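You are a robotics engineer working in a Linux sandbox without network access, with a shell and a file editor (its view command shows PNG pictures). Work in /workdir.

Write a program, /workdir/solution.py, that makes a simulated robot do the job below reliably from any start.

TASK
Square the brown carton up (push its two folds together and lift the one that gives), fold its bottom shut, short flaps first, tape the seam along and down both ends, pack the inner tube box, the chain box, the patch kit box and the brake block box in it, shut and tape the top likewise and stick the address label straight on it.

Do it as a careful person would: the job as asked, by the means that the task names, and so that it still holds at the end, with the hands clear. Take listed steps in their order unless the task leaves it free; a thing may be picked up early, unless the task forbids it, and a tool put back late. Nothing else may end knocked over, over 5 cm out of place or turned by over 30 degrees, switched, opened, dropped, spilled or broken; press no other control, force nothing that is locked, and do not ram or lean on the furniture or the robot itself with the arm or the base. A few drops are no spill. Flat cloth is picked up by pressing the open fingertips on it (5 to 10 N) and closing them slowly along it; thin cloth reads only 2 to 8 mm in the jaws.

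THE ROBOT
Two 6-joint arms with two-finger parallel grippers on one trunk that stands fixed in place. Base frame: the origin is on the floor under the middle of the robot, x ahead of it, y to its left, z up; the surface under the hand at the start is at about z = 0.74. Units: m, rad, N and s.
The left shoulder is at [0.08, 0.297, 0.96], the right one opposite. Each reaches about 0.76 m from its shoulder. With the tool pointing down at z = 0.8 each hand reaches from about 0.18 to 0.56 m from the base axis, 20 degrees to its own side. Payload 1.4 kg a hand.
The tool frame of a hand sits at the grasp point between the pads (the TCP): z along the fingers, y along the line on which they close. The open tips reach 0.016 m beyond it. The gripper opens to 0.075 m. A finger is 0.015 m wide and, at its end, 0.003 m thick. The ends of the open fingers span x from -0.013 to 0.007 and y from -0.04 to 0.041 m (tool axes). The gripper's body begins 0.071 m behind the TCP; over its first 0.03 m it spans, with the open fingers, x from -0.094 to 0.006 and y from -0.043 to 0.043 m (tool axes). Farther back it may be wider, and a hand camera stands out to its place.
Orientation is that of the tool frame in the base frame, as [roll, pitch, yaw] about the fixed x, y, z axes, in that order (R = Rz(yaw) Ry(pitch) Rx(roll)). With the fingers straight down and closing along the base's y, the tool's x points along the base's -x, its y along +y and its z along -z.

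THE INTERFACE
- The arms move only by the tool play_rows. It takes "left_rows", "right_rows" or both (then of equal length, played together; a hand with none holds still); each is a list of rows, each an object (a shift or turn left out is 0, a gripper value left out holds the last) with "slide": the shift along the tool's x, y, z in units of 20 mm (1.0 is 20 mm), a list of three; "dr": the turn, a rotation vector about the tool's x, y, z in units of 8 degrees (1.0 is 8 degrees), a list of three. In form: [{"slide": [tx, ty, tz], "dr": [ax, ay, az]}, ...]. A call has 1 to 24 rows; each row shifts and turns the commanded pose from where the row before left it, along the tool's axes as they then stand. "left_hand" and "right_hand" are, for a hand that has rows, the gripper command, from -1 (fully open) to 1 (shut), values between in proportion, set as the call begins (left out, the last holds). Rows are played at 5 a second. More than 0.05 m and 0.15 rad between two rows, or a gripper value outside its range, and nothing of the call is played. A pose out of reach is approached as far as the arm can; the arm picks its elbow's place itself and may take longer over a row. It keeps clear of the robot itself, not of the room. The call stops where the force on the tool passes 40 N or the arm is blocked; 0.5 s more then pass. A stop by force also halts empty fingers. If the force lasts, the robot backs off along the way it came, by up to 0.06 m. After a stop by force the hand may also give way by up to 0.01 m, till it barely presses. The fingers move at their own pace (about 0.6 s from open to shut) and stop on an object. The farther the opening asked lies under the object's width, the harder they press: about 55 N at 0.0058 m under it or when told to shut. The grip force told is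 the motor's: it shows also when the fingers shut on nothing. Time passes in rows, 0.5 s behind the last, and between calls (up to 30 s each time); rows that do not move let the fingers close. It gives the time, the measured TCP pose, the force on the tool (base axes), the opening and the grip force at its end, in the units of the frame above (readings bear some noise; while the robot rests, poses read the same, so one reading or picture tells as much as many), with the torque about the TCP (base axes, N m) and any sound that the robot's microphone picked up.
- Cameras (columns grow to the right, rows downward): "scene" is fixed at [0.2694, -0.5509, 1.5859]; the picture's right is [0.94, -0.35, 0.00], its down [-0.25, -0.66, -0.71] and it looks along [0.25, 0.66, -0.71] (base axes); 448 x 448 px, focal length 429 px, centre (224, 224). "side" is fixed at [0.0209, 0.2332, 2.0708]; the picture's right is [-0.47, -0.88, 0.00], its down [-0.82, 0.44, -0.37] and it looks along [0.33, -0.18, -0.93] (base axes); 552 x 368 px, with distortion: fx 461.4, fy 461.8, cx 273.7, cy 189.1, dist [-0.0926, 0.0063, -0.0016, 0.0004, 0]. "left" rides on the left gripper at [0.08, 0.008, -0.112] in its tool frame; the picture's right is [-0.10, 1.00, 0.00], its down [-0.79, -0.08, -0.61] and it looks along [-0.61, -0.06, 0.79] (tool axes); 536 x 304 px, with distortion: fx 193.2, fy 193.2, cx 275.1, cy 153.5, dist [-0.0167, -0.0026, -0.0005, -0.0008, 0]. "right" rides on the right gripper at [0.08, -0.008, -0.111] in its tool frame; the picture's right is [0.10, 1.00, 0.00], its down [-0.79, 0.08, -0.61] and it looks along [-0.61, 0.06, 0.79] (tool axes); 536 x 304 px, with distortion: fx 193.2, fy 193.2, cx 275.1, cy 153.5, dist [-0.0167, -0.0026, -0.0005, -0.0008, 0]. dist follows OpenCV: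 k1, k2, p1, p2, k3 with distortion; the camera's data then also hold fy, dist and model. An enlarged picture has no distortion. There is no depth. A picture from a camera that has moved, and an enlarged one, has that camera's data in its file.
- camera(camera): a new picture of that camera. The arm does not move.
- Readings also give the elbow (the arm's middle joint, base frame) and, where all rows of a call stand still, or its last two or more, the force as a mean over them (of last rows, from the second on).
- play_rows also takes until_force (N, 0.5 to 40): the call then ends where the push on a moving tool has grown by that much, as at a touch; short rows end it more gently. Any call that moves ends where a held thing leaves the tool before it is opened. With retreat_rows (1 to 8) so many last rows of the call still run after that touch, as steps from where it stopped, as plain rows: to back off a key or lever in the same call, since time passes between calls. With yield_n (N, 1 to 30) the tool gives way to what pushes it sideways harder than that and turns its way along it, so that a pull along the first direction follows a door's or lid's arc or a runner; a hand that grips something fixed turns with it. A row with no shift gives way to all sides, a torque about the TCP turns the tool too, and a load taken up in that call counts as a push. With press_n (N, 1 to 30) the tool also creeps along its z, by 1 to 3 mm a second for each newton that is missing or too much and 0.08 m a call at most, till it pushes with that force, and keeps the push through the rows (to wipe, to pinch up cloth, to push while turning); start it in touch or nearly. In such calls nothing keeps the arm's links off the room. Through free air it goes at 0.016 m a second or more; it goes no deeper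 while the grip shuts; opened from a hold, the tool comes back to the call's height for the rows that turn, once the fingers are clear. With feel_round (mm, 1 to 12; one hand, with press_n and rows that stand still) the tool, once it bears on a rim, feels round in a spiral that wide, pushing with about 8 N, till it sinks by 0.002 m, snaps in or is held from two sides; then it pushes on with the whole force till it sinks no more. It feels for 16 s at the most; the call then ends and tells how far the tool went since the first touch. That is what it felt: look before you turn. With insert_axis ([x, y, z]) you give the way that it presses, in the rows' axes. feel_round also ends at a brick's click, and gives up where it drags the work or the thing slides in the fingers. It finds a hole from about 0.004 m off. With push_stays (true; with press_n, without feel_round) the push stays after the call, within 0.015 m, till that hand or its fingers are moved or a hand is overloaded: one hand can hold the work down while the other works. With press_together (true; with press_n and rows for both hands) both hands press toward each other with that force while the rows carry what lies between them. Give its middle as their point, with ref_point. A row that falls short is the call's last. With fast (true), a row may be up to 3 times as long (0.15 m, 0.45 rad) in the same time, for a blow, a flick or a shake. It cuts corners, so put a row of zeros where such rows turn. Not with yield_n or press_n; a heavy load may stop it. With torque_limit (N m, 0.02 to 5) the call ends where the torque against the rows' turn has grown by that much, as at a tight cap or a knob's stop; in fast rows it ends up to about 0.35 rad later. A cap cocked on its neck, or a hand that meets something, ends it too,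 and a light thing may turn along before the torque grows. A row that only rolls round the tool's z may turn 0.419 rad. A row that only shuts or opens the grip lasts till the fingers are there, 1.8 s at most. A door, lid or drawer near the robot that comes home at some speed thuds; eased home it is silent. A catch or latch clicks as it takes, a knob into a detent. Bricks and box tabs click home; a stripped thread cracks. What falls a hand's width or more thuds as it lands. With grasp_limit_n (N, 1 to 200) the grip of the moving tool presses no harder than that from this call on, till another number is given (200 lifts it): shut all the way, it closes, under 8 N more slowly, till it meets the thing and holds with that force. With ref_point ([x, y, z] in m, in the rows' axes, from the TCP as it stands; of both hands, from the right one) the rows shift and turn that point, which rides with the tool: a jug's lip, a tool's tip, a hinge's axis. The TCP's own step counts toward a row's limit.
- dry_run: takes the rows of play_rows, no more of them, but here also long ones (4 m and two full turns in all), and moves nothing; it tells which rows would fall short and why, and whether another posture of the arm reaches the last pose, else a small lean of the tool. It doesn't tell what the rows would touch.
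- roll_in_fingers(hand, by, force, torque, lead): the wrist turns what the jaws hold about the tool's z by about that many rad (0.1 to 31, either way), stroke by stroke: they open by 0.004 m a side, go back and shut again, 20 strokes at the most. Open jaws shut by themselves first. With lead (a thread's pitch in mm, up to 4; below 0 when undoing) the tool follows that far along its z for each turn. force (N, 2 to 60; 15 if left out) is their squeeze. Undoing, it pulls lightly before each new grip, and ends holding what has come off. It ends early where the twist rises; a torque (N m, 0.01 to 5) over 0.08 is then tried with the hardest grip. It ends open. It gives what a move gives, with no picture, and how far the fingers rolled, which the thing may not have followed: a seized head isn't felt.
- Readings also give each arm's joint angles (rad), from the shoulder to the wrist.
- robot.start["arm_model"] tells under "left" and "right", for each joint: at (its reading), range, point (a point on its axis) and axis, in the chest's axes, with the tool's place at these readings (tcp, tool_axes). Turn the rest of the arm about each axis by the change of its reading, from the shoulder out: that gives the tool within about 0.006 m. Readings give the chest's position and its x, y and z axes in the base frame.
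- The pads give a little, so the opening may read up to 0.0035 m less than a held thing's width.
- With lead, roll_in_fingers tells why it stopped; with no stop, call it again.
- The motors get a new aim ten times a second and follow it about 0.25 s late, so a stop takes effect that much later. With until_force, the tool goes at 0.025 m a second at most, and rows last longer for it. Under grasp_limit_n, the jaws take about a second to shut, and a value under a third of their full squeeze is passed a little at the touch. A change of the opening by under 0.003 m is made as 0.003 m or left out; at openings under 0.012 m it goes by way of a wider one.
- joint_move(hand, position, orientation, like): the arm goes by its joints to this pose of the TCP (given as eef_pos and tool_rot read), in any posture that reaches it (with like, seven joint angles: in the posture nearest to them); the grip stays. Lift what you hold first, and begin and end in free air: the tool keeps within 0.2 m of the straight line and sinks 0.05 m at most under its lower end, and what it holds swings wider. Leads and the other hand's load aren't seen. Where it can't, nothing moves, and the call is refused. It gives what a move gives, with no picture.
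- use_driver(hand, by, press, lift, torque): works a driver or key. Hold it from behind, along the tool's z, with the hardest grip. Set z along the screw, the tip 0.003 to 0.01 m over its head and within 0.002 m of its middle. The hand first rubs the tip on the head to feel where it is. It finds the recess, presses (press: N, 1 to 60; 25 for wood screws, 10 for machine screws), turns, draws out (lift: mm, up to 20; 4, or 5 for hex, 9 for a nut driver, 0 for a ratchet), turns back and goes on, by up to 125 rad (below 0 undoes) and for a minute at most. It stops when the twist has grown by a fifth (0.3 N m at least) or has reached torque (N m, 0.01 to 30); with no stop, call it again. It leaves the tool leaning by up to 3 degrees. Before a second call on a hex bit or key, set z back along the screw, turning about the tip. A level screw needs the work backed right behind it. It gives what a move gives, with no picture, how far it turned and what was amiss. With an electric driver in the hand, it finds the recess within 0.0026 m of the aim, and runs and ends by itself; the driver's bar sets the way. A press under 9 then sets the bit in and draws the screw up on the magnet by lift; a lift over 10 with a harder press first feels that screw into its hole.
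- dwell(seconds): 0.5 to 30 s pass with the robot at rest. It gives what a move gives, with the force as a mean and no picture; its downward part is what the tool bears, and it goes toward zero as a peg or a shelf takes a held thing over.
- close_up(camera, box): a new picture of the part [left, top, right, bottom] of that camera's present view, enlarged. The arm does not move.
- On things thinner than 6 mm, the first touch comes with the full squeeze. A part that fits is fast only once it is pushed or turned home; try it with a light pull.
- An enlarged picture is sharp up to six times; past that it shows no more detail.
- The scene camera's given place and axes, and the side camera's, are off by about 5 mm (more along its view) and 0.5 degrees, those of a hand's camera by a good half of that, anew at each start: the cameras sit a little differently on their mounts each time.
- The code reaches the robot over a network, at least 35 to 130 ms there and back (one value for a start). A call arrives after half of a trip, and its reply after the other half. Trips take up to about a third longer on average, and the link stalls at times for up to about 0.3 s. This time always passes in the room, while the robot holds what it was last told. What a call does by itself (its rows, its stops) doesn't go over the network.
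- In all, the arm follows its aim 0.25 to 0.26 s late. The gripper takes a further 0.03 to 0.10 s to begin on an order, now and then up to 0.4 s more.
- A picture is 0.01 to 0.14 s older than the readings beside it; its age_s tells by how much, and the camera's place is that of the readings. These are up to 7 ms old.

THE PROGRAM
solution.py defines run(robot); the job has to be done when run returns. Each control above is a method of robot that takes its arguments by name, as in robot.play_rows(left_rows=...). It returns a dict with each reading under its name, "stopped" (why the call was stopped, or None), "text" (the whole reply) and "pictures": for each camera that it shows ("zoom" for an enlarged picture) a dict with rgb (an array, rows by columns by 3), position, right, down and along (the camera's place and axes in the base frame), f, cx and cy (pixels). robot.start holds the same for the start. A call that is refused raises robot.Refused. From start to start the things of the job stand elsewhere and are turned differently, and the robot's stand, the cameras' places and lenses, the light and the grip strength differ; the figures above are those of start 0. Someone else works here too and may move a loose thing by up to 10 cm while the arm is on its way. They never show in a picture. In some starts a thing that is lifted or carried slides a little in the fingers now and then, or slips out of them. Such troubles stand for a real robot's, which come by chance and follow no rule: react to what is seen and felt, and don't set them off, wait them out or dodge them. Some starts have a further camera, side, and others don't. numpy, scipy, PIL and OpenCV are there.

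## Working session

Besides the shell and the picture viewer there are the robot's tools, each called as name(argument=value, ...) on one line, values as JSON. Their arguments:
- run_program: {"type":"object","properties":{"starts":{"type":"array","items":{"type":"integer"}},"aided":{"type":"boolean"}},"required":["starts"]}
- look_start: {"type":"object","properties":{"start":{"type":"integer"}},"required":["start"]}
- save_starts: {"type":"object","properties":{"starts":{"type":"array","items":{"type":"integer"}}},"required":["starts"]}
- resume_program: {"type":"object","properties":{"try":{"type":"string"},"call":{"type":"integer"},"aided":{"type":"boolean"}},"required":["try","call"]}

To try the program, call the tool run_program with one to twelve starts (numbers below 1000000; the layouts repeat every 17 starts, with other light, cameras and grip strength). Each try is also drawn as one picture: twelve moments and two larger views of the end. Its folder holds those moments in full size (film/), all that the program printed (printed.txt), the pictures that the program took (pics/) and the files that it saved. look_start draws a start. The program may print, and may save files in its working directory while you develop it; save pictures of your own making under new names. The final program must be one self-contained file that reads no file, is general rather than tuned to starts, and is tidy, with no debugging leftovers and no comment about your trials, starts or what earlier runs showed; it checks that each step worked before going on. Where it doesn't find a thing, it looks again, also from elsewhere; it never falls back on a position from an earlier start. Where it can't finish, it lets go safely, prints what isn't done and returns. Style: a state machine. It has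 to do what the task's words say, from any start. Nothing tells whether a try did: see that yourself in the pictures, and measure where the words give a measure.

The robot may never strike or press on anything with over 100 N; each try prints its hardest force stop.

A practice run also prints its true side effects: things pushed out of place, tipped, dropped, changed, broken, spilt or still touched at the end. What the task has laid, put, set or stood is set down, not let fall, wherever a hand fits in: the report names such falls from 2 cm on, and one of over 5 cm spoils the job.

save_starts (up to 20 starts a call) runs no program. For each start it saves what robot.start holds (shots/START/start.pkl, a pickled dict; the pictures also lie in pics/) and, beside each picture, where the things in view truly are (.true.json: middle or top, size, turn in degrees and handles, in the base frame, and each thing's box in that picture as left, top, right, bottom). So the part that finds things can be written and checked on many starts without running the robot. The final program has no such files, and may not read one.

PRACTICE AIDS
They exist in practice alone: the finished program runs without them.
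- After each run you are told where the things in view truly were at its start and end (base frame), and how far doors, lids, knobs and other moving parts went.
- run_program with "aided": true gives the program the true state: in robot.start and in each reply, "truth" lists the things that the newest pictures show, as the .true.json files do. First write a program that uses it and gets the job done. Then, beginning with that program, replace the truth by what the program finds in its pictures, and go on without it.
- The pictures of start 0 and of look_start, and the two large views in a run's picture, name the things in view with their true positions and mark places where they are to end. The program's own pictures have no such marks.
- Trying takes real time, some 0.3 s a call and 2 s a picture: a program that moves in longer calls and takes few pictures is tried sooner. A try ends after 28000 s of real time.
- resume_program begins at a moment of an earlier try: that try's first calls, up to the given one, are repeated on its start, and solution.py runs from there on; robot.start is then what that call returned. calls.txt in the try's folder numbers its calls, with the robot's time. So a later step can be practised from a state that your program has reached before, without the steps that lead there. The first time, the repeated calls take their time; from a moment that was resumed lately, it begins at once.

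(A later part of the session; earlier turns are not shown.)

```bash
cd /workdir; cat src/55*
```

```text
# ---------------------------------------------------------------- finding things

def alone(block):
    return [block]


def gun_reds(gun):
    """The gun's handle, and its hub as a twelve-sided disc."""
    hub = [Block(ROLL + 0.026 * UP, turn(UP, angle), vec(0.0355, 0.0095, 0.0002)) for angle in range(0, 180, 30)]
    return [moved(part, ORIGIN, gun) for part in hub + [Block(HANDLE, LEVEL, HANDLE_HALF)]]


PRINT = dict(white=0.6, plaster=0, dark=0)
LOOKS = {'carton': Look(Carton.blocks, evidence(card=1, tape=1, dark=0, white=0, red=0, orange=0, yellow=0, green=0, blue=0), True),
         'gun': Look(gun_reds, evidence(red=1, dark=0, white=0, tape=0, orange=0)),
         'sign': Look(alone, evidence(white=1, dark=0, plaster=0, card=0, tape=0)),
         'feeder': Look(alone, evidence(dark=1, white=0)),
         'label': Look(alone, evidence(white=1, plaster=0, dark=-0.5)),
         'table': Look(alone, evidence(**{**dict.fromkeys(PALETTE, 0), 'wood': 1, 'plaster': -1, 'white': -1})),
         'inner tube box': Look(alone, evidence(blue=1, **PRINT)),
         'chain box': Look(alone, evidence(yellow=1, tape=0, card=-0.3, **PRINT)),
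         'patch kit box': Look(alone, evidence(green=1, **PRINT)),
         'brake block box': Look(alone, evidence(orange=1, tape=0.7, red=0, card=-0.1, **PRINT))}

# How freely a thing shifts (m) and turns (degrees) in a fit, and how far it is sought.
ON_TABLE, IN_HAND = vec(0.02, 0.02, 0, 0, 0, 8), vec(0.005, 0.002, 0.005, 1, 5, 2)
NEARBY, ANYWHERE = vec(0.13, 0.13, 50), vec(0.33, 0.65, 180)
WORKSPACE = vec(0.42, -0.05, TABLE)
HALVES = {'feeder': FEEDER_HALF, 'gun': GUN_HALF, **{name: slot.half for name, slot in SLOTS.items()}}


class Sighting(namedtuple('Sighting', 'thing support doubt')):
    """A pose of a thing, and how much of the pictures speaks for it and against it, in whole views of it."""

    def worth(self):
        return self.support - 2 * self.doubt

    def trusted(self):
        return self.support > 0.25 and self.doubt < 0.5 * self.support


def nudged(thing, x):
    """A thing shifted and turned by six numbers; for the carton, nine more bend its corner and its flaps."""
    centre, axes = thing.centre + x[:3], rotation(x[3:6] * DEG) @ thing.axes
    if isinstance(thing, Block):
        return thing._replace(centre=centre, axes=axes)
    corner, *bends = np.r_[x[6:], np.zeros(9)]
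    carton = thing.changed(centre, axes, thing.corner + corner)
    return (carton if carton.upper_end() else carton.resting()).changed(
        flaps={key: angle + bend for (key, angle), bend in zip(thing.flaps.items(), bends)})


def scan(look, guess, pictures, reach):
    """The pose, within a reach of the guess, that puts most of a thing on pixels of its colour."""
    random = np.random.default_rng(0)
    blocks = look.parts(guess)
    areas = vec(*[np.sort(block.half)[1:].prod() for block in blocks])
    points = np.array([blocks[i].centre - guess.centre + blocks[i].axes @ (blocks[i].half * np.sin(random.uniform(-1.3, 1.3, 3)))
                       for i in random.choice(len(blocks), 90, p=areas / areas.sum())])
    moves = random.uniform(-1, 1, (6000, 3)) * reach
    for strictness, step in ((0, 1), (0.5, 0.6), (1, 0.3), (2, 0.15), (2, 0)):
        places = guess.centre + moves[:, None] * vec(1, 1, 0) + points @ turn(UP, -moves[:, 2])
        seen = (picture.evidence_at(places) for picture in pictures)
        votes = sum(np.where(part > 0, part, strictness * part).sum(1) for part in seen)
        moves = np.repeat(moves[np.argsort(-votes)[:30]], 40, 0)
        moves += random.normal(0, step, moves.shape) * np.minimum(reach, (0.012, 0.012, 15))
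    return nudged(guess, vec(*moves[0, :2], 0, 0, 0, moves[0, 2]))


def locate(look, guesses, pictures, others, spread, reach):
    """The best sighting of a thing in some pictures: near one of the guesses, or else within reach of them."""
    def refined(guess):
        reaches = (0.022, 0.012, 0.007, 0.004) if look.creased else (0.012, 0.008, 0.005, 0.003)
        thing = nudged(guess, fit(lambda x: look.parts(nudged(guess, x)), spread, pictures, reaches, look.creased)[0])
        votes = sum(picture.agreement(look.parts(thing), guesses[0].centre) for picture in pictures)
        return Sighting(thing, *votes / max(4 * np.sort(block.half)[1:].prod() for block in look.parts(thing)))

    for picture in pictures:
        picture.attend(look, others)
    near = max(map(refined, guesses), key=Sighting.worth)
    if near.support > 0.5 and near.doubt < 0.02 * near.support:
        return near
    return max([near] + [refined(scan(look, guess, pictures, reach)) for guess in guesses], key=Sighting.worth)


def flat_carton_in(pictures):
    flat = Carton(WORKSPACE, axes_from(AHEAD, LEFT), 2).resting()
    return locate(LOOKS['carton'], [flat], pictures, TRUNK, ON_TABLE, vec(0.25, 0.35, 60)).thing


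def play_of(carton):
    """How far the carton's pose, corner and flaps are likely to be from what is expected."""
    if carton.corner < 45:
        return np.r_[ON_TABLE, 6, np.full(8, 0.5)]
    return np.r_[ON_TABLE, 6, [12 if end == carton.upper_end() else 4 * (angle < 85) for (_, end), angle in carton.flaps.items()]]


def pose_held(arm, hold, thing):
    return moved(ORIGIN._replace(half=thing.half), Block(*hold[:3]), Block(*arm.measured(hold.at)[:3]))


class Eyes:
    """Takes the pictures, and keeps the world up to date with them."""

    def __init__(self, hands, world):
        self.hands, self.world = hands, world
        data = hands.robot.start['pictures']
        self.cameras = {None: Camera('scene', data['scene']), **{arm: Camera(arm.name, data[arm.name], arm) for arm in hands.arms}}
        self.first = {arm: Picture(camera, data[camera.name], hands) for arm, camera in self.cameras.items()}
        self.learn_tints(self.first.values())
        self.surveyed = None    # the carton as it lay at first

    def learn_tints(self, pictures):
        for camera in self.cameras.values():
            camera.tint = tint_of(np.vstack([picture.colours[::4, ::4].reshape(-1, 3)
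                                             for picture in pictures if picture.camera is camera]))
        for picture in pictures:
            picture.shares = None

    def shoot(self, arm=None):
        camera = self.cameras[arm]
        return Picture(camera, self.hands.robot.camera(camera=camera.name)['pictures'][camera.name], self.hands)

    def close_up(self, point, radius):
        """An enlarged picture by the scene camera of what lies round a point."""
        whole = self.first[None]
        pixel, depth = whole.project(point)
        half = min(radius * whole.focal[0] / depth, whole.size.min() / 2)
        pixel = np.clip(pixel, half, whole.size - half)
        reply = self.hands.robot.close_up(camera='scene', box=np.r_[pixel - half, pixel + half].astype(int).tolist())
        return Picture(self.cameras[None], reply['pictures']['zoom'], self.hands)

    def viewpoints(self, arm, point, blocks, count, direction=-UP):
        """Aims from which a hand's camera looks at a point, as unlike each other as can be."""
        lens = self.cameras[arm].mount
        index, across, distance = grid(np.arange(len(ATTITUDES)), (-0.45, 0, 0.45), (0.25, 0.33))
        sight = unit(np.outer(across, AHEAD) + vec(0, -0.3, 1)) @ lens.axes.T
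        aims = Aim(point, ATTITUDES[index], lens.centre + distance[:, None] * sight)
        aims = pick(aims, dot(aims.axes, sight[:, None]) @ unit(direction) > 0.72)
        blocks = [block._replace(margin=block.margin + 0.01) for block in blocks]
        q, cost = posture_costs(arm, Stage(aims, blocks, 0, self.hands.spheres_of_other(arm)))
        cost += np.maximum(0.27 - arm.chain(q).position[:, 0], 0) * 50
        q, chosen = q[cost < min(cost.min() + 0.5, UNFIT)], [arm.solve(arm.aim)]
        for _ in range(min(count, len(q))):
            chosen.append(q[np.argmax(np.min([norm((q - other) * LEVERS) for other in chosen], 0))])
        for i in range(1, len(chosen)):
            chosen[i:] = sorted(chosen[i:], key=lambda other: np.abs(other - chosen[i - 1]).max())
        return [arm.aim_of(q) for q in chosen[1:]]

    def calibrate(self, carton, pictures):
        """Find how the arms and cameras are off, from pictures of a carton that lay still; give its pose."""
        def model(x):
            for arm, part in zip(self.hands.arms, x[6:24].reshape(2, 9)):
                taught = arm.joints(vec(0.35, 0.2 * arm.side, 0.85), DOWN)
                arm.offset, arm.shift = part[:6], part[6:] + arm.chain(taught).position - arm.chain(taught + part[:6]).position
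            for camera, part in zip(self.cameras.values(), x[24:].reshape(3, 6)):
                camera.error = part
            for picture in pictures:
                picture.place()
            return nudged(carton, x[:6]).blocks()

        arm_spread = np.r_[vec(0.8, 0.6, 0.7, 3, 2, 3) * DEG, 0.004, 0.004, 0.004]
        scene_spread, hand_spread = np.r_[0.006, 0.006, 0.01, [0.5 * DEG] * 3], np.r_[0.003, 0.003, 0.006, [0.3 * DEG] * 3]
        spread = np.r_[ON_TABLE, arm_spread, arm_spread, scene_spread, hand_spread, hand_spread]
        x, _ = fit(model, spread, pictures, (0.06, 0.045, 0.03, 0.02, 0.012, 0.007, 0.004, 0.003), False)
        model(x)
        for arm in self.hands.arms:
            arm.aim = arm.aim_of(arm.true_joints(arm.wanted - arm.trim))
        return nudged(carton, x[:6])

    def survey(self):
        """Look at the flat carton from many sides, to learn both where things are and how the arms are off."""
        pictures = list(self.first.values())
        self.take_in(pictures + self.look_round((2 * flat_carton_in(pictures).centre + WORKSPACE) / 3, UNSEEN, 8))

    def take_in(self, pictures):
        """Calibrate, and find everything; twice over, since things hide each other."""
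        things = self.world.things
        self.learn_tints(pictures)
        things['carton'] = self.calibrate(flat_carton_in(pictures), pictures)
        self.find_table(pictures)
        sign = Block(vec(self.world.table_edge + 0.52, things['carton'].centre[1], TABLE + 0.131), turn(LEFT, 35), SIGN_HALF)
        things['sign'] = self.sight('sign', [sign], pictures, vec(0.07, 0.2, 20)).thing
        for name, half in HALVES.items():
            things[name] = self.sight(name, [Block(WORKSPACE + half[2] * UP, LEVEL, half)], pictures, ANYWHERE).thing
        for name in ('carton', *HALVES):
            self.seek(name, [things[name]], pictures)
        feeder = things['feeder'].centre
        label = self.seek('label', [Block(vec(*feeder[:2], LABEL_HEIGHT), LEVEL, LABEL_HALF)], pictures, vec(0.05, 0.05, 180))
        if (feeder - label.centre) @ label.axes[:, 0] < 0:
            things['label'] = label._replace(axes=turn(UP, 180) @ label.axes)
        self.surveyed = things['carton']

    def find_table(self, pictures):
        """Find the table's front edge, and the walls and shelves at its ends, in a map of where wood shows."""
        xs, ys = np.arange(-0.1, 1.2, 0.005), np.arange(-1.1, 0.9, 0.005)
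        points = np.stack(np.broadcast_arrays(xs[:, None], ys, TABLE), -1)
        for picture in pictures:
            picture.attend(LOOKS['table'], self.world.carton.blocks() + TRUNK)
        seen = np.array([picture.evidence_at(points) for picture in pictures])
        wood = seen.sum(0) / (np.abs(seen).sum(0) + 1)
        sums = cv2.matchTemplate(np.float32(wood), np.ones(np.rint(TABLE_SIZE / 0.005).astype(int), np.float32), cv2.TM_CCORR)
        front, right = np.unravel_index(sums.argmax(), sums.shape)
        self.world.table_edge = xs[front]
        self.world.walls = [Block(vec(0, ys[right] + beyond, 1), LEVEL, vec(1.5, 0.1, 1), margin)
                            for beyond, margin in ((-0.1, 0), (TABLE_SIZE[1] + 0.1, 0.04))]

    def look_round(self, point, blocks, count):
        """Pictures of what lies round a point, from several places by each hand, which ends raised."""
        hands, pictures = self.hands, []
        hands.travel(hands.right, hands.right.raised(), blocks)
        for arm in hands.arms:
            for i, aim in enumerate(self.viewpoints(arm, point, blocks, count)):
                hands.travel(arm, aim, blocks, rest=1)
                pictures += [self.shoot(arm)] + [self.close_up(point, 0.3) for _ in range(i % 4 == 0)]
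            hands.travel(arm, arm.raised(), blocks)
        return pictures + [self.shoot()]

    def glance(self, point, radius):
        """Pictures of what lies round a point, by the cameras that have it in view from where they are."""
        pictures = [self.close_up(point, radius)]
        for arm in self.hands.arms:
            lens = moved(self.cameras[arm].mount, ORIGIN, Block(*arm.measured()[:3]))
            x, y, z = (point - lens.centre) @ lens.axes
            if max(abs(x) - 1.4 * z, abs(y) - 0.8 * z) < radius / 3:
                pictures.append(self.shoot(arm))
        return pictures

    def sight(self, name, guesses, pictures, reach=NEARBY):
        spread = play_of(guesses[0]) if name == 'carton' else ON_TABLE
        return locate(LOOKS[name], guesses, pictures, self.world.all_but(name), spread, reach)

    def find(self, name, *expected):
        """Find a thing where it is expected or was last seen, or near there, without moving."""
        guesses = expected or [self.world.things[name]]
        sighting = self.sight(name, guesses, self.glance(guesses[0].centre, 0.28 if name in ('carton', 'gun') else 0.17))
        if not sighting.trusted():
            raise Trouble(f'the {name} is not to be seen')
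        self.world.things[name] = sighting.thing
        return sighting.thing

    def find_held(self, arm, name, hold, thing):
        """A hold as the pictures show it: the thing may have shifted and turned between the pads."""
        def slid(x):
            return hold._replace(point=hold.point + hold.axes @ x[:3], axes=hold.axes @ rotation(x[3:] * DEG))

        pictures = self.glance(pose_held(arm, hold, thing).centre, 2 * thing.half[0])
        for picture in pictures:
            picture.attend(LOOKS[name], self.world.all_but())
        return slid(fit(lambda x: LOOKS[name].parts(pose_held(arm, slid(x), thing)), IN_HAND, pictures,
                        (0.015, 0.008, 0.005, 0.003), False)[0])

    def sees_tape(self, arm):
        """Look at the end wall on this arm's side, and tell whether tape runs down it."""
        carton = self.world.carton
        point = carton.centre + arm.side * LENGTH / 2 * carton.along()
        for aim in self.viewpoints(arm, point, self.world.everything(), 1, -arm.side * carton.along() - 0.5 * UP):
            self.hands.travel(arm, aim, self.world.everything(), rest=1)
        self.find('carton')
        return True

    def seek(self, name, guesses, pictures, reach=NEARBY):
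        """Find a thing in these pictures; failing that, look from above where it was, then all over the table."""
        sighting = self.sight(name, guesses, pictures, reach)
        for point in (guesses[0].centre, WORKSPACE + 0.3 * LEFT, WORKSPACE - 0.3 * LEFT):
            if not sighting.trusted():
                pictures = self.look_round(point, self.world.everything(), 2)
                sighting = self.sight(name, [nudged(guess, np.r_[(point - guess.centre)[:2], np.zeros(4)]) for guess in guesses],
                                      pictures, reach + vec(0.12, 0.12, 0))
        if not sighting.trusted():
            raise Trouble(f'the {name} is nowhere to be found')
        self.world.things[name] = sighting.thing
        return sighting.thing
```

```bash
cd /workdir; sed -n 1,300p src/60*
```

```text
# ---------------------------------------------------------------- the job

Held = namedtuple('Held', 'name hold home')
FOLD_SEARCH = np.array([(0, 0), (0, 1.5), (0, -1.5), (1.5, 0), (1.5, 1.5), (0, 3), (1.5, -1.5), (0, -3)]) / 1000
BOX_GRIP = 15   # N
TRIES = 5       # how often one state may fail


class Job:
    """The state machine. Each state is a method that does one step, checks it, and gives the next state."""

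    def __init__(self, robot):
        self.hands = Hands(robot)
        self.left, self.right = self.hands.arms
        self.world = World()
        self.eyes = Eyes(self.hands, self.world)
        self.held = {}              # by arm
        self.gun_home = None        # where the gun lay before it was taken
        self.intended = []          # the pose that the carton is being carried to
        self.first = None           # the long flap that is to be folded first
        self.taped = set()
        self.unpacked = list(SLOTS)
        self.label_spot = None      # where on the lid the label was laid
        self.labelled = False

    def run(self):
        state, failures = self.survey, Counter()
        while state:
            try:
                state = state()
            except Trouble as trouble:
                print(f'{state.__name__}: {trouble}')
                key = state, len(self.taped), len(self.unpacked)
                failures[key] += 1
                state = self.take_stock if failures[key] < TRIES else self.finish

    def survey(self):
        self.eyes.survey()
        return self.lay_gun_ready

    def take_stock(self):
        """After trouble: let go, look at everything anew, and tell from that which step is due."""
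        world, eyes = self.world, self.eyes
        if not eyes.surveyed:
            return self.survey
        self.let_go(keep='label')
        pictures = eyes.look_round(world.carton.centre, world.everything(), 2)
        carton = eyes.seek('carton', [world.carton, *self.intended, sprung_back(world.carton)], pictures)
        self.intended = []
        for name in [name for name in ('gun', *SLOTS) if name in world.things]:
            eyes.seek(name, [world.things[name]], pictures)
        if TOP not in self.taped and apart(world.things['gun'], self.gun_aside(world.things['gun'])) > 0.04:
            return self.lay_gun_ready
        return self.step_due(carton)

    def step_due(self, carton):
        end = self.end_in_work()
        if carton.upper_end() != end:
            return self.stand_up if carton.upper_end() or carton.corner > 70 else self.square_up if carton.corner > 12 else self.open_up
        if self.held:
            return self.lay_label
        if not self.workable(carton):
            return self.shift_carton
        if end == TOP and self.unpacked:
            return self.pack
        if end not in self.taped:
            return self.fold_long_flaps if min(carton.flaps[side, end] for side in SHORT_SIDES) > 78 else self.fold_short_flaps
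        return self.return_gun if self.gun_home else self.press_label if self.label_spot else self.take_label

    def finish(self):
        try:
            self.let_go()
        except Trouble as trouble:
            print(f'letting go: {trouble}')
        undone = [f'shutting and taping the {name}' for end, name in ((BOTTOM, 'bottom'), (TOP, 'top')) if end not in self.taped]
        undone += [f'packing the {name}' for name in self.unpacked]
        undone += ['putting the tape gun back'] * bool(self.gun_home) + ['sticking the label on'] * (not self.labelled)
        print('Not done: ' + ', '.join(undone) if undone else 'Done.')

    # ---- what the states share

    def end_in_work(self):
        return TOP if BOTTOM in self.taped else BOTTOM

    def workable(self, carton):
        boxes = self.unpacked if carton.upper_end() == TOP else []
        return can_work(self.world, self.hands.arms, carton, boxes, TOP in self.taped)

    def approach(self, name, plan, opening):
        """Bring hands to the first of their planned aims; give the rest, fitted to a last look at the thing."""
        thing = self.world.things[name]
        for _ in range(4):
            paths = plan(thing)
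            for arm, path in paths.items():
                self.hands.travel(arm, path[0], self.world.everything(), opening)
            self.hands.settle(*paths)
            before, thing = thing, self.eyes.find(name)
            if apart(before, thing) < 0.012:
                return [[carried(aim, before, thing) for aim in path] for path in paths.values()]
        raise Trouble(f'the {name} does not stay where it was seen')

    def stand_back(self, *arms):
        """Take hands up and out of the way."""
        for arm in arms:
            self.hands.travel(arm, arm.raised(), self.world.everything())

    def note_held(self, arm, name, at, spheres, weight, balance=ZERO):
        thing = self.world.things.pop(name)
        self.held[arm] = Held(name, carried(arm.measured(at), thing, ORIGIN), thing)
        arm.load(self.held[arm].hold, spheres, weight, balance)

    def check_hold(self, arm):
        """The hold that a hand now has on its thing, which may have slid in the fingers."""
        self.held[arm] = self.held[arm]._replace(hold=self.eyes.find_held(arm, *self.held[arm]))
        return self.held[arm].hold

    def release(self, arm, way, play):
        """Take the held thing along a way, open the jaws by some play, and come back the same way."""
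        hands = self.hands
        hands.move({arm: way[:-1]}, step=0.015)
        hands.settle(arm)
        arm.unload()
        hands.move({arm: shifted(way[-1], ZERO, -UP)}, step=0.005)
        hands.grip(arm, min(OPEN, hands.width(arm) + play))
        del self.held[arm]
        hands.move({arm: way[-2::-1]}, step=0.015)

    def put_down(self, arm, goal, height=0.07):
        """Lay the held thing on the table, coming down from this height."""
        name, hold, _ = self.held[arm]
        self.hands.travel(arm, shifted(placed(hold, goal), height * UP), self.world.everything())
        aim = placed(self.check_hold(arm), goal)
        self.release(arm, [shifted(aim, above * UP) for above in (height, 0.012, 0)], 0.024)
        self.hands.move({arm: shifted(aim, 0.08 * UP)})
        self.world.things[name] = goal
        return self.eyes.find(name)

    def let_go(self, keep=None):
        """Draw the hands off whatever they touch, lay down what they hold, and raise them."""
        hands, world = self.hands, self.world
        for arm, (name, hold, home) in list(self.held.items()):
            if name != 'label' and hands.width(arm) < 0.012:
                fallen = pose_held(arm, hold, home)
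                world.things[name] = home._replace(centre=vec(*fallen.centre[:2], home.centre[2]),
                                                   axes=turn(UP, bearing(fallen.axes[:, 0])))
                arm.unload()
                del self.held[arm]
        for arm in hands.arms:
            if arm not in self.held and arm.opening < hands.width(arm) - 0.001:
                hands.grip(arm, min(OPEN, hands.width(arm) + 0.018))
        hands.draw_back(world.carton.centre if world.things else WORKSPACE, world.everything())
        self.stand_back(*[arm for arm in hands.arms if arm not in self.held])
        for arm, (name, hold, home) in list(self.held.items()):
            if name != 'label':
                self.put_down(arm, free_place(world, arm, name, hold, home))
            elif name != keep:
                hands.travel(arm, label_aim(home, *LABEL_DOWN[0]), world.everything())
                self.release(arm, [label_aim(home, *place) for place in LABEL_DOWN], 0.008)
            self.stand_back(arm)

    # ---- the gun

    def take_gun(self, hold_for):
        """Grip the gun by the hold that is given for it as it lies."""
        def plan(gun):
            aim = placed(hold_for(gun), gun)
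            way = [shifted(aim, 0.07 * UP), aim]
            return {self.right: best_of([(way, way_cost(self.right, way, self.world.all_but('gun'), 0.055))], 'take the gun')}

        way, = self.approach('gun', plan, 0.055)
        self.hands.move({self.right: way}, step=0.015)
        self.hands.settle(self.right)
        if not 0.017 < self.hands.grip(self.right, 0) < 0.027:
            raise Trouble('the jaws missed the handle of the gun')
        self.gun_home = self.gun_home or self.world.things['gun']
        self.note_held(self.right, 'gun', ZERO, GUN_SPHERES, GUN_WEIGHT, ROLL)

    def move_gun(self, goal_for):
        """Lift the gun a little and lay it down nearby; tell how far from its goal it comes to lie."""
        def hold_for(gun):
            holds = [gun_hold(lean, False) for lean in (0, 10, 20, 30)] + TAPING_HOLDS
            return best_of([(hold, i / 4 + way_cost(self.right, [placed(hold, gun), placed(hold, goal_for(gun))],
                                                    self.world.all_but('gun'), 0.055))
                            for i, hold in enumerate(holds)], 'move the gun')

        self.take_gun(hold_for)
        goal = goal_for(self.held[self.right].home)
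        self.hands.move({self.right: shifted(self.right.aim, 0.03 * UP)}, step=0.012)
        return apart(self.put_down(self.right, goal, 0.03), goal)

    def gun_aside(self, gun):
        """The gun clear of the carton and across the arm, so that it can be gripped the other way round."""
        gun = self.gun_home or gun
        handle, roll = (gun.centre + gun.axes @ part for part in (HANDLE, ROLL))
        handle[1] = min(handle[1], max(roll[1] - 0.19, self.eyes.surveyed.corners()[:, 1].min() - 0.27))
        out = (handle - self.right.base) * vec(1, 1, 0)
        handle = handle - out + unit(out) * np.clip(norm(out), 0.36, 0.52)
        axes = turn(UP, bearing(out) + 82)
        return gun._replace(centre=handle - axes @ HANDLE, axes=axes)

    def lay_gun_ready(self):
        if self.move_gun(self.gun_aside) > 0.04:
            raise Trouble('the gun does not lie where it was laid')
        return self.step_due(self.world.carton)

    def return_gun(self):
        if self.move_gun(lambda gun: self.gun_home) > 0.03:
            raise Trouble('the gun is not back in its place')
        self.gun_home = None
        return self.take_label

    # ---- squaring up

    def slide_flat(self):
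        """Slide the flat carton, if need be, to where both hands can get at its folds."""
        world, carton = self.world, self.world.carton
        options = []
        for ahead, left, part in zip(*grid(np.arange(-0.09, 0.11, 0.03), (0.02, 0, -0.025, -0.05, -0.075), (0, 0.5, 1))):
            pose = carton.changed(carton.centre + vec(ahead, left, 0),
                                  turn(UP, part * (90 - bearing(carton.along()))) @ carton.axes)
            if world.has_room_for(pose) and world.has_room_for(opened(pose, 135)):
                cost = sum(fold_spot(world, arm, pose)[1] for arm in self.hands.arms)
                options.append((pose, cost + 15 * apart(pose, carton) + 2 * (apart(pose, carton) > 0.003)))
        goal = best_of(options or [(carton, 0)], 'reach the folds')
        if apart(goal, carton) <= 0.003:
            return

        def plan(flat):
            return {arm: best_of([drag_plan(world, arm, flat.centre + 0.13 * arm.side * flat.along() + 0.005 * UP,
                                            [flat, goal])], 'slide the carton') for arm in self.hands.arms}

        self.hands.move(dict(zip(self.hands.arms, self.approach('carton', plan, 0))), step=0.012)
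        self.eyes.find('carton', goal)

    def open_up(self):
        """Push the two folds together and lift the one that gives; it takes the right height to a millimetre or two."""
        hands, world, arms = self.hands, self.world, self.hands.arms
        self.slide_flat()
        spots, heights = {}, dict.fromkeys(arms, 0)

        def plan(flat):
            spots.update({arm: best_of([fold_spot(world, arm, flat)], 'reach the folds') for arm in arms})
            return {arm: [fold_aim(arm, flat, spots[arm], 2, 0, 0.012, 0.03)] for arm in arms}

        def on_folds(*moments):
            return {arm: [fold_aim(arm, carton, spots[arm], *moment, above=heights[arm]) for moment in moments] for arm in arms}

        self.approach('carton', plan, 0)
        carton = world.carton
        felt = hands.feel_table({arm: path[0] for arm, path in on_folds((0, 0, 0.012)).items()})
        for rises in FOLD_SEARCH:
            heights.update({arm: felt[arm] + rise for arm, rise in zip(arms, rises)})
            hands.move(on_folds((2, 0, 0.008), (2, 0, 0.002)), step=0.006)
            hands.settle(*arms, within=0.0007, tries=4)
            hands.move(on_folds((2, 3), (2, 19)), step=0.006)
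            hands.move(on_folds((14, 19)), step=0.004)
            if self.eyes.find('carton', opened(carton, 14), tilted(opened(carton, 2), 5)).corner > 7:
                break
            hands.move(on_folds((2, 19), (2, 0), (2, 0, 0.008)), step=0.008)
            carton = self.eyes.find('carton', carton)
        else:
            raise Trouble('neither fold gives')
        hands.move(on_folds(*[(angle, max(3, 190 / angle)) for angle in np.linspace(14, 90, 9)]), step=0.008)
        hands.move(on_folds(*[(angle, 1) for angle in range(80, 20, -10)], (27, 0, 0.03)), step=0.012)
        if self.eyes.find('carton', opened(carton, 27)).corner < 12:
            raise Trouble('the carton fell flat again')
        return self.square_up

    def square_up(self):
        """Take the opened carton well past square, for it springs back by some fifty degrees."""
        hands, world, left, right = self.hands, self.world, self.left, self.right

        def plan(carton):
            stop, spot = (best_of([fold_spot(world, arm, carton)], 'reach the folds') for arm in hands.arms)
            raising = [(angle, 0, 0, 0.003) for angle in np.linspace(carton.corner, 85, 7)] + [(95, 4), (106, 5)]
            return {left: [fold_aim(left, carton, stop, 108, *moment) for moment in
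                           [(0, 0.02, 0.03), (0, 0.002, 0.004)] + [(2, 0, 0.004)] * 7 + [(0, 0, 0.004), (0, 0.09, 0.07), (0, 0.15, 0.17)]],
                    right: [astride_aim(right, carton, spot, *moment) for moment in
                            [(carton.corner, 0, 0.02, 0.03)] + raising + [(116, 5), (126, 5), (137, 5), (126, 2), (114, 2), (102, 1),
                                                                          (90, 0, 0.003, 0.002), (84, 0, 0.02, 0.03)]]}

        stopping, pushing = self.approach('carton', plan, 0)
        hands.grip(right, ASTRIDE)
        self.intended = [opened(world.carton, 84)]
        hands.move({left: stopping[:10], right: pushing[:10]}, step=0.008)
        hands.move({left: stopping[10:]}, step=0.015)
        hands.move({right: pushing[10:]}, step=0.008)
        if self.eyes.find('carton', *self.intended).corner < 70:
            raise Trouble('the carton does not stay square')
        return self.stand_up

    # ---- turning the carton

    def carry(self, goal, tip=0):
        """Squeeze the carton between the fingertips, tip it about its long axis, and set it down at a goal."""
        hands, world = self.hands, self.world

        def plan(carton):
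            return {arm: best_of([squeeze_plan(world, arm, tipping(carton, goal, tip))], 'turn the carton')
                    for arm in hands.arms}
```

```bash
cd /workdir; sed -n 300,600p src/60*; cat tools/job.sh; cat exp/drive.py
```

```text
                    for arm in hands.arms}

        paths = dict(zip(hands.arms, self.approach('carton', plan, 0)))
        hands.move({arm: path[:3] for arm, path in paths.items()}, step=0.005)
        hands.move({arm: path[3:-3] for arm, path in paths.items()}, step=0.01)
        hands.move({arm: path[-3:] for arm, path in paths.items()}, step=0.006)
        return self.eyes.find('carton', tipping(world.carton, goal, tip)[-1].resting())

    def places(self, carton):
        """Poses on the table that have room for this carton, each with a cost for lying far from the best."""
        poses = [carton.at(vec(x, y), course) for x, y, course in
                 zip(*grid(np.arange(0.32, 0.5, 0.02), np.arange(-0.14, -0.03, 0.02), (82, 86, 90)))]
        return [(pose, 40 * norm(pose.centre[:2] - (0.395, -0.08)) + 0.15 * abs(pose.course() - 86))
                for pose in poses if self.world.has_room_for(pose, 0.02)]

    def place_for_work(self, tip):
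        """Carry the carton, with this much tipping, to a place where the next work can be done on it."""
        world, carton = self.world, self.world.carton

        def rate(pose):
            return pose, 0 if self.carrying_cost(pose, tip) < UNFIT and self.workable(pose) else UNFIT

        standing = carton.changed(axes=turn(carton.along(), tip) @ carton.axes, corner=88).resting()
        if self.carry(best_of([search(self.places(standing), rate, 0)], 'work on the carton'), tip).upper_end() != self.end_in_work():
            raise Trouble('the carton does not stand as it should')
        return self.step_due(world.carton)

    def carrying_cost(self, goal, tip):
        return sum(squeeze_plan(self.world, arm, tipping(self.world.carton, goal, tip))[1] for arm in self.hands.arms)

    def stand_up(self):
        """Stand the carton with the end up that is to be shut next; from its other end, by way of a wall."""
        carton, end = self.world.carton, self.end_in_work()
        if carton.upper_end():
            options = [((pose, tip), cost) for tip in (90, -90) for pose, cost in
                       self.places(carton.changed(axes=turn(carton.along(), tip) @ carton.axes).resting())]
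            carton = self.carry(*best_of([search(options, lambda option: (option, self.carrying_cost(*option)), 4)],
                                         'turn the carton'))
        if carton.upper_end():
            raise Trouble('the carton did not lie down')
        return self.place_for_work(90 * np.sign(np.cross(end * carton.axes[:, 2], UP) @ carton.along()))

    def shift_carton(self):
        return self.place_for_work(0)

    # ---- shutting an end

    def fold_short_flaps(self):
        """Fold both short flaps in at once, then let the left jaws hold both down."""
        hands, world, left, right = self.hands, self.world, self.left, self.right
        side, end = world.carton.left_side(), world.carton.upper_end()

        def plan(carton):
            if not self.workable(carton):
                raise Trouble('the carton cannot be shut where it stands')
            self.first = min(LONG_SIDES, key=lambda first: shutting_cost(world, left, right, carton, first))
            spanning = swept(left, span_plan(world, left, carton, self.first)[0][-1:], OPEN)
            return {left: best_of([short_flap_plan(world, left, carton, side, 0.062)], 'fold a flap'),
                    right: best_of([short_flap_plan(world, right, carton, 2 - side, 0.052, spanning)], 'fold a flap')}

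        left_way, right_way = self.approach('carton', plan, 0)
        hands.move({left: left_way, right: right_way}, step=0.008)
        hands.move({left: left_way[-3:3:-1]})
        carton = self.eyes.find('carton', world.carton.bent([side], 60).bent([2 - side], 102))
        span = best_of([span_plan(world, left, carton, self.first)], 'hold the short flaps')
        hands.travel(left, span[0], world.everything(), OPEN)
        hands.settle(left)
        hands.move({left: span}, step=0.008)
        hands.move({right: shifted(right.aim, 0.03 * UP - 0.07 * right.aim.axes[:, 2])})
        carton = self.eyes.find('carton', carton.bent(SHORT_SIDES, 95))
        if min(carton.flaps[k, end] for k in SHORT_SIDES) < 80:
            raise Trouble('a short flap sprang up')
        return self.fold_long_flaps

    def pinch(self, arm, plan):
        """Take a long flap between the jaws; give the aims that bend it and draw off it."""
        others = self.hands.spheres_of_other(arm)
        way, = self.approach('carton', lambda carton: {arm: best_of([plan(carton, others)], 'bend a flap')}, 0.034)
        self.hands.move({arm: way[:2]}, step=0.012)
        if self.hands.grip(arm, 0) < 0.0012:
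            raise Trouble('the jaws missed a flap')
        return way[2:]

    def fold_long_flaps(self):
        """Bend the long flaps in, the first over the held short ones, and press both down across the seam."""
        hands, world, left, right = self.hands, self.world, self.left, self.right
        first, second, end = self.first, 4 - self.first, world.carton.upper_end()
        way = self.pinch(right, lambda carton, others: pinch_plan(
            world, right, carton, first, [*np.linspace(carton.flaps[first, end], 55, 5), FIRST_BEND], others, 0))
        hands.move({right: way[:-2]}, step=0.008)
        if left.aim.force.any():
            hands.move({left: shifted(left.aim, 0.1 * UP + 0.01 * world.carton.wall(second).axes[:, 0])})
        hands.move({right: way[-1]}, step=0.008)
        self.eyes.find('carton', world.carton.bent([first], FIRST_BEND).bent(SHORT_SIDES, 88))
        way = self.pinch(left, lambda carton, others: second_bend_plan(world, left, carton, second, others))
        hands.move({left: way[:-1]}, step=0.008)
        hands.grip(left, 0.025)
        hands.move({left: way[-1]})
        carton = self.eyes.find('carton', world.carton.bent([second], 30))
        hold = TAPING_HOLDS[3]
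        taping = swept(with_gun(right, hold), [roller_aim(hold, carton.lid(), *TAPE_UP[-1])])
        way, openings = best_of([seam_plan(world, left, carton, hands.spheres_of_other(left), taping)], 'hold the seam')
        hands.travel(left, way[0], world.everything(), OPEN)
        hands.settle(left)
        for i, (aim, opening) in enumerate(zip(way[1:], openings[1:])):
            if i == 4:
                hands.grip(right, 0.022)
                edge = LENGTH / 2 + (right.aim.point - carton.centre) @ carton.along()
                hands.move({right: shifted(right.aim, -(edge + 0.055) * carton.along())}, step=0.01)
            hands.move({left: aim}, step=0.008, grip={left: opening})
        carton = self.eyes.find('carton', carton.bent(range(4), 90))
        if min(carton.flaps[k, end] for k in LONG_SIDES) < 82:
            raise Trouble('the long flaps did not go down')
        return self.tape

    def tape(self):
        """Roll the tape up one end wall, along the seam and down the other end wall, and tear it off."""
        hands, world, left, right = self.hands, self.world, self.left, self.right

        def roll(*places):
            return [roller_aim(hold, world.carton.lid(), *place) for place in places]

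        hold, _ = best_of([taping_plan(world, left, right, world.carton.lid(), TAPING_HOLDS)], 'tape the seam')
        self.take_gun(lambda gun: hold)
        hands.move({right: shifted(right.aim, 0.08 * UP)}, step=0.015)
        self.approach('carton', lambda carton: {right: roll(TAPE_BEFORE)}, None)
        hold, slope = best_of([taping_plan(world, left, right, world.carton.lid(), [self.check_hold(right)])], 'tape the seam')
        hands.move({right: roll(TAPE_BEFORE)})
        hands.settle(right)
        hands.move({right: roll(*TAPE_UP)}, step=0.007)
        hands.move({left: [shifted(left.aim, ZERO), shifted(left.aim, 0.03 * UP + 0.05 * world.carton.along())]}, step=0.012)
        hands.travel(left, left.raised(), world.everything(), 0)
        self.eyes.find('carton')
        hands.move({right: roll(*tape_along(slope))}, step=0.008)
        (over, brace), = self.approach('carton', lambda carton: {left: best_of(
            [brace_plan(world, left, carton.lid(), swept(right, roll(*tape_down(slope))))], 'brace the carton')}, 0)
        hands.move({left: [shifted(brace, ZERO), brace]}, step=0.006)
        hands.move({right: roll(*tape_down(slope))}, step=0.007)
        hands.move({left: [shifted(brace, ZERO), over]}, step=0.01)
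        self.stand_back(left)
        hands.move({right: roll(*TAPE_OFF)}, step=0.015)
        self.put_down(right, self.held[right].home)
        return self.check_tape

    def check_tape(self):
        """See that the flaps stay down by themselves, and that the tape runs down both end walls."""
        seen = [self.eyes.sees_tape(arm) for arm in self.hands.arms]
        carton = self.world.carton
        if min(carton.flaps[side, carton.upper_end()] for side in LONG_SIDES) < 80 or not all(seen):
            raise Trouble('the tape is not on all the way')
        self.taped.add(carton.upper_end())
        self.world.things['carton'] = carton.bent(range(4), 90).changed(corner=90)
        return self.return_gun if TOP in self.taped else self.stand_up

    # ---- packing

    def take_box(self, name):
        """Grip a box and lift it; give the arm, and the place on the table that the box goes to, if any."""
        hands, world, half = self.hands, self.world, self.world.things[name].half
        arm = place = None

        def plan(box):
            nonlocal arm, place
            arm, hold, place = best_of([pack_plan(world, hands.arms, name)], f'pack the {name}')
            self.stand_back(hands.other(arm))
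            return {arm: [shifted(placed(hold, box), 0.05 * UP), placed(hold, box)]}

        way, = self.approach(name, plan, jaws_for(world.things[name]))
        hands.move({arm: way}, step=0.012)
        hands.settle(arm)
        if abs(hands.grip(arm, 0, BOX_GRIP) - 2 * half[1]) > 0.006:
            raise Trouble(f'the jaws missed the {name}')
        spheres = np.c_[corners_of(ORIGIN._replace(half=half - 0.008)), np.full(8, 0.012)]
        self.note_held(arm, name, TIP, spheres, BOX_WEIGHTS[name])
        hands.move({arm: shifted(arm.aim, 0.05 * UP)}, step=0.015)
        return arm, place

    def pack(self):
        """Lay the next box in the carton, or else where the hand that packs it can get at it."""
        world, name = self.world, self.unpacked[0]
        arm, place = self.take_box(name)
        if place:
            self.put_down(arm, place)
            return self.pack

        def slot():
            way_round = turn(UP, 180 * (self.held[arm].hold.axes[0, 0] * arm.side < 0))
            return moved(SLOTS[name]._replace(axes=way_round), ORIGIN, world.carton.floor())

        def plan(carton):
            hold = self.held[arm].hold
            way = way_in(arm, placed(hold, slot()), carton.floor())
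            return {arm: best_of([(way, slot_costs(world, arm, carton, name, stack([hold]), 0.006)[0])], f'pack the {name}')}

        self.approach('carton', plan, None)
        self.check_hold(arm)
        goal = slot()
        self.release(arm, plan(world.carton)[arm], 0.011)
        world.things[name] = goal
        self.eyes.find('carton')
        self.eyes.find(name)
        del world.things[name]
        self.unpacked.remove(name)
        self.stand_back(arm)
        return self.pack if self.unpacked else self.fold_short_flaps

    # ---- the label

    def take_label(self):
        """Pinch the end of the label that stands out of the feeder, and draw the label off."""
        hands, world, left = self.hands, self.world, self.left

        def plan(label):
            way = [label_aim(label, *place) for place in (LABEL_BEFORE, LABEL_HOLD, LABEL_OFF)]
            return {left: best_of([(way, way_cost(left, way, world.all_but('label', 'feeder'), 0.02))], 'take the label')}

        self.stand_back(self.right)
        if not self.workable(self.eyes.find('carton')):
            return self.shift_carton
        way, = self.approach('label', plan, 0.025)
        hands.move({left: way[:2]}, step=0.008)
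        hands.settle(left)
        hands.grip(left, 0)
        self.note_held(left, 'label', TIP, LABEL_SPHERES, 0)
        hands.move({left: way[2]}, step=0.006)
        home = self.held[left].home
        if self.eyes.sight('label', [home], self.eyes.glance(home.centre, 0.12), ZERO).trusted():
            world.things['label'] = self.held.pop(left).home
            left.unload()
            raise Trouble('the label stayed in the feeder')
        return self.lay_label

    def lay_label(self):
        """Lay the label on the lid, hanging end first, and let go of it while the other hand holds that end down."""
        hands, world, left, right = self.hands, self.world, self.left, self.right

        def plan(carton):
            label = label_place(carton)
            way = [label_aim(label, *place) for place in LABEL_DOWN + LABEL_AWAY]
            return {left: best_of([(way, way_cost(left, way, world.clutter(), 0))], 'lay the label')}

        way, = self.approach('carton', plan, None)
        hands.move({left: way[:1]})
        hands.settle(left)
        hands.move({left: way[1:5]}, step=0.005)
        left.unload()
        dab = best_of([dab_plan(world, right, label_place(world.carton), 0.035, hands.spheres_of_other(right))], 'press the label')
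        hands.travel(right, dab[0], world.everything(), 0)
        hands.settle(right)
        hands.move({right: dab[1:3]}, step=0.006)
        hands.move({left: way[5]}, grip={left: 0.008}, rest=2)
        del self.held[left]
        self.label_spot = moved(label_place(world.carton), world.carton.lid(), ORIGIN)
        hands.move({left: way[6]}, step=0.006)
        hands.move({left: way[7]})
        hands.move({right: dab[3:]}, step=0.01)
        return self.press_label

    def press_label(self):
        """Press the label on from end to end, and see that it lies straight."""
        hands, world, right = self.hands, self.world, self.right

        def label():
            return moved(self.label_spot, ORIGIN, world.carton.lid())

        self.stand_back(self.left)
        for along in (0.038, 0, -0.038):
            way, = self.approach('carton', lambda carton: {right: best_of([dab_plan(world, right, label(), along)], 'press the label')}, 0)
            hands.move({right: way}, step=0.008)
        seen = self.eyes.find('label', label())
        del world.things['label']
        self.labelled = abs(wrap(bearing(seen.axes[:, 0]) - world.carton.course(), 180)) < 8
        return self.finish


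def run(robot):
    Job(robot).run()
#!/bin/bash
# tools/job.sh "python args of drive" [more files]
cd /workdir; A="$1"; shift; cat src/*.py exp/dev.py exp/why.py exp/aid.py exp/drive.py > solution.py; echo "def run(robot): drive(robot,$A)" >> solution.py; cat /dev/null "$@" >> solution.py; python3 -m py_compile solution.py
def save_job(J,state):
    if MOCK: return
    r=J.hands.robot; J.hands.robot=None; keep={k:v for k,v in J.__dict__.items() if k not in('hands','left','right','world','eyes')}; keep['held']={a.name:h for a,h in J.held.items()}
    pickle.dump(plain(dict(n=r.n,truth=r.truth,state=state,H=J.hands,W=J.world,E=eyes_state(J.eyes),J=keep)),open('state%d.pkl'%r.n,'wb')); J.hands.robot=r
def make_job(robot,path=None):
    mock_eyes() if MOCK else watch_eyes()
    if not path: return Job(Spy(robot)),'survey'
    d=load_state(path); J=Job.__new__(Job); J.__dict__.update(d['J']); J.hands,J.world=d['H'],d['W']; J.left,J.right=J.hands.arms; J.held={getattr(J,a):h for a,h in J.held.items()}
    J.hands.robot=r=Spy(robot,d['n']); r.truth={**d['truth'],**r.truth}; J.eyes=eyes_from(d['E'],J.hands,J.world); J.eyes.rg=np.random.default_rng(0)
    return J,d['state']
def drive(robot,path=None,until=None,count=99,state=None,hybrid=False,troubles=6):
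    global HYBRID; HYBRID=hybrid
    J,st=make_job(robot,path); state=getattr(J,state or st); failures=Counter()
    while state and count:
        log('=== #%d %s t=%.0f cpu=%.0f'%(J.hands.robot.n,state.__name__,J.hands.reply['time_s'],time.process_time()),cstr(J.world.carton) if MOCK and J.world.things else ''); count-=1; WHY.clear()
        try: state=state()
        except Trouble as e:
            log('TROUBLE',e,'#%d'%J.hands.robot.n,[f.name+':%d'%f.lineno for f in traceback.extract_tb(e.__traceback__)[1:]]); MOCK or print(state.__name__,e)
            if 'posture' in str(e): log(*[w[:200] for w in WHY[-2:]],sep='\n')
            elif not MOCK: log(*[astr(J.hands,a) for a in J.hands.arms],sep='\n')
            key=state,len(J.taped),len(J.unpacked); failures[key]+=1; state=J.take_stock if failures[key]<TRIES else J.finish; troubles-=1
            if troubles<0: count=0
        except Exception:
            log(traceback.format_exc()); raise
        save_job(J,state and state.__name__)
        if state and state.__name__==until: break
    log('=== end #%d'%J.hands.robot.n)
    return J
```

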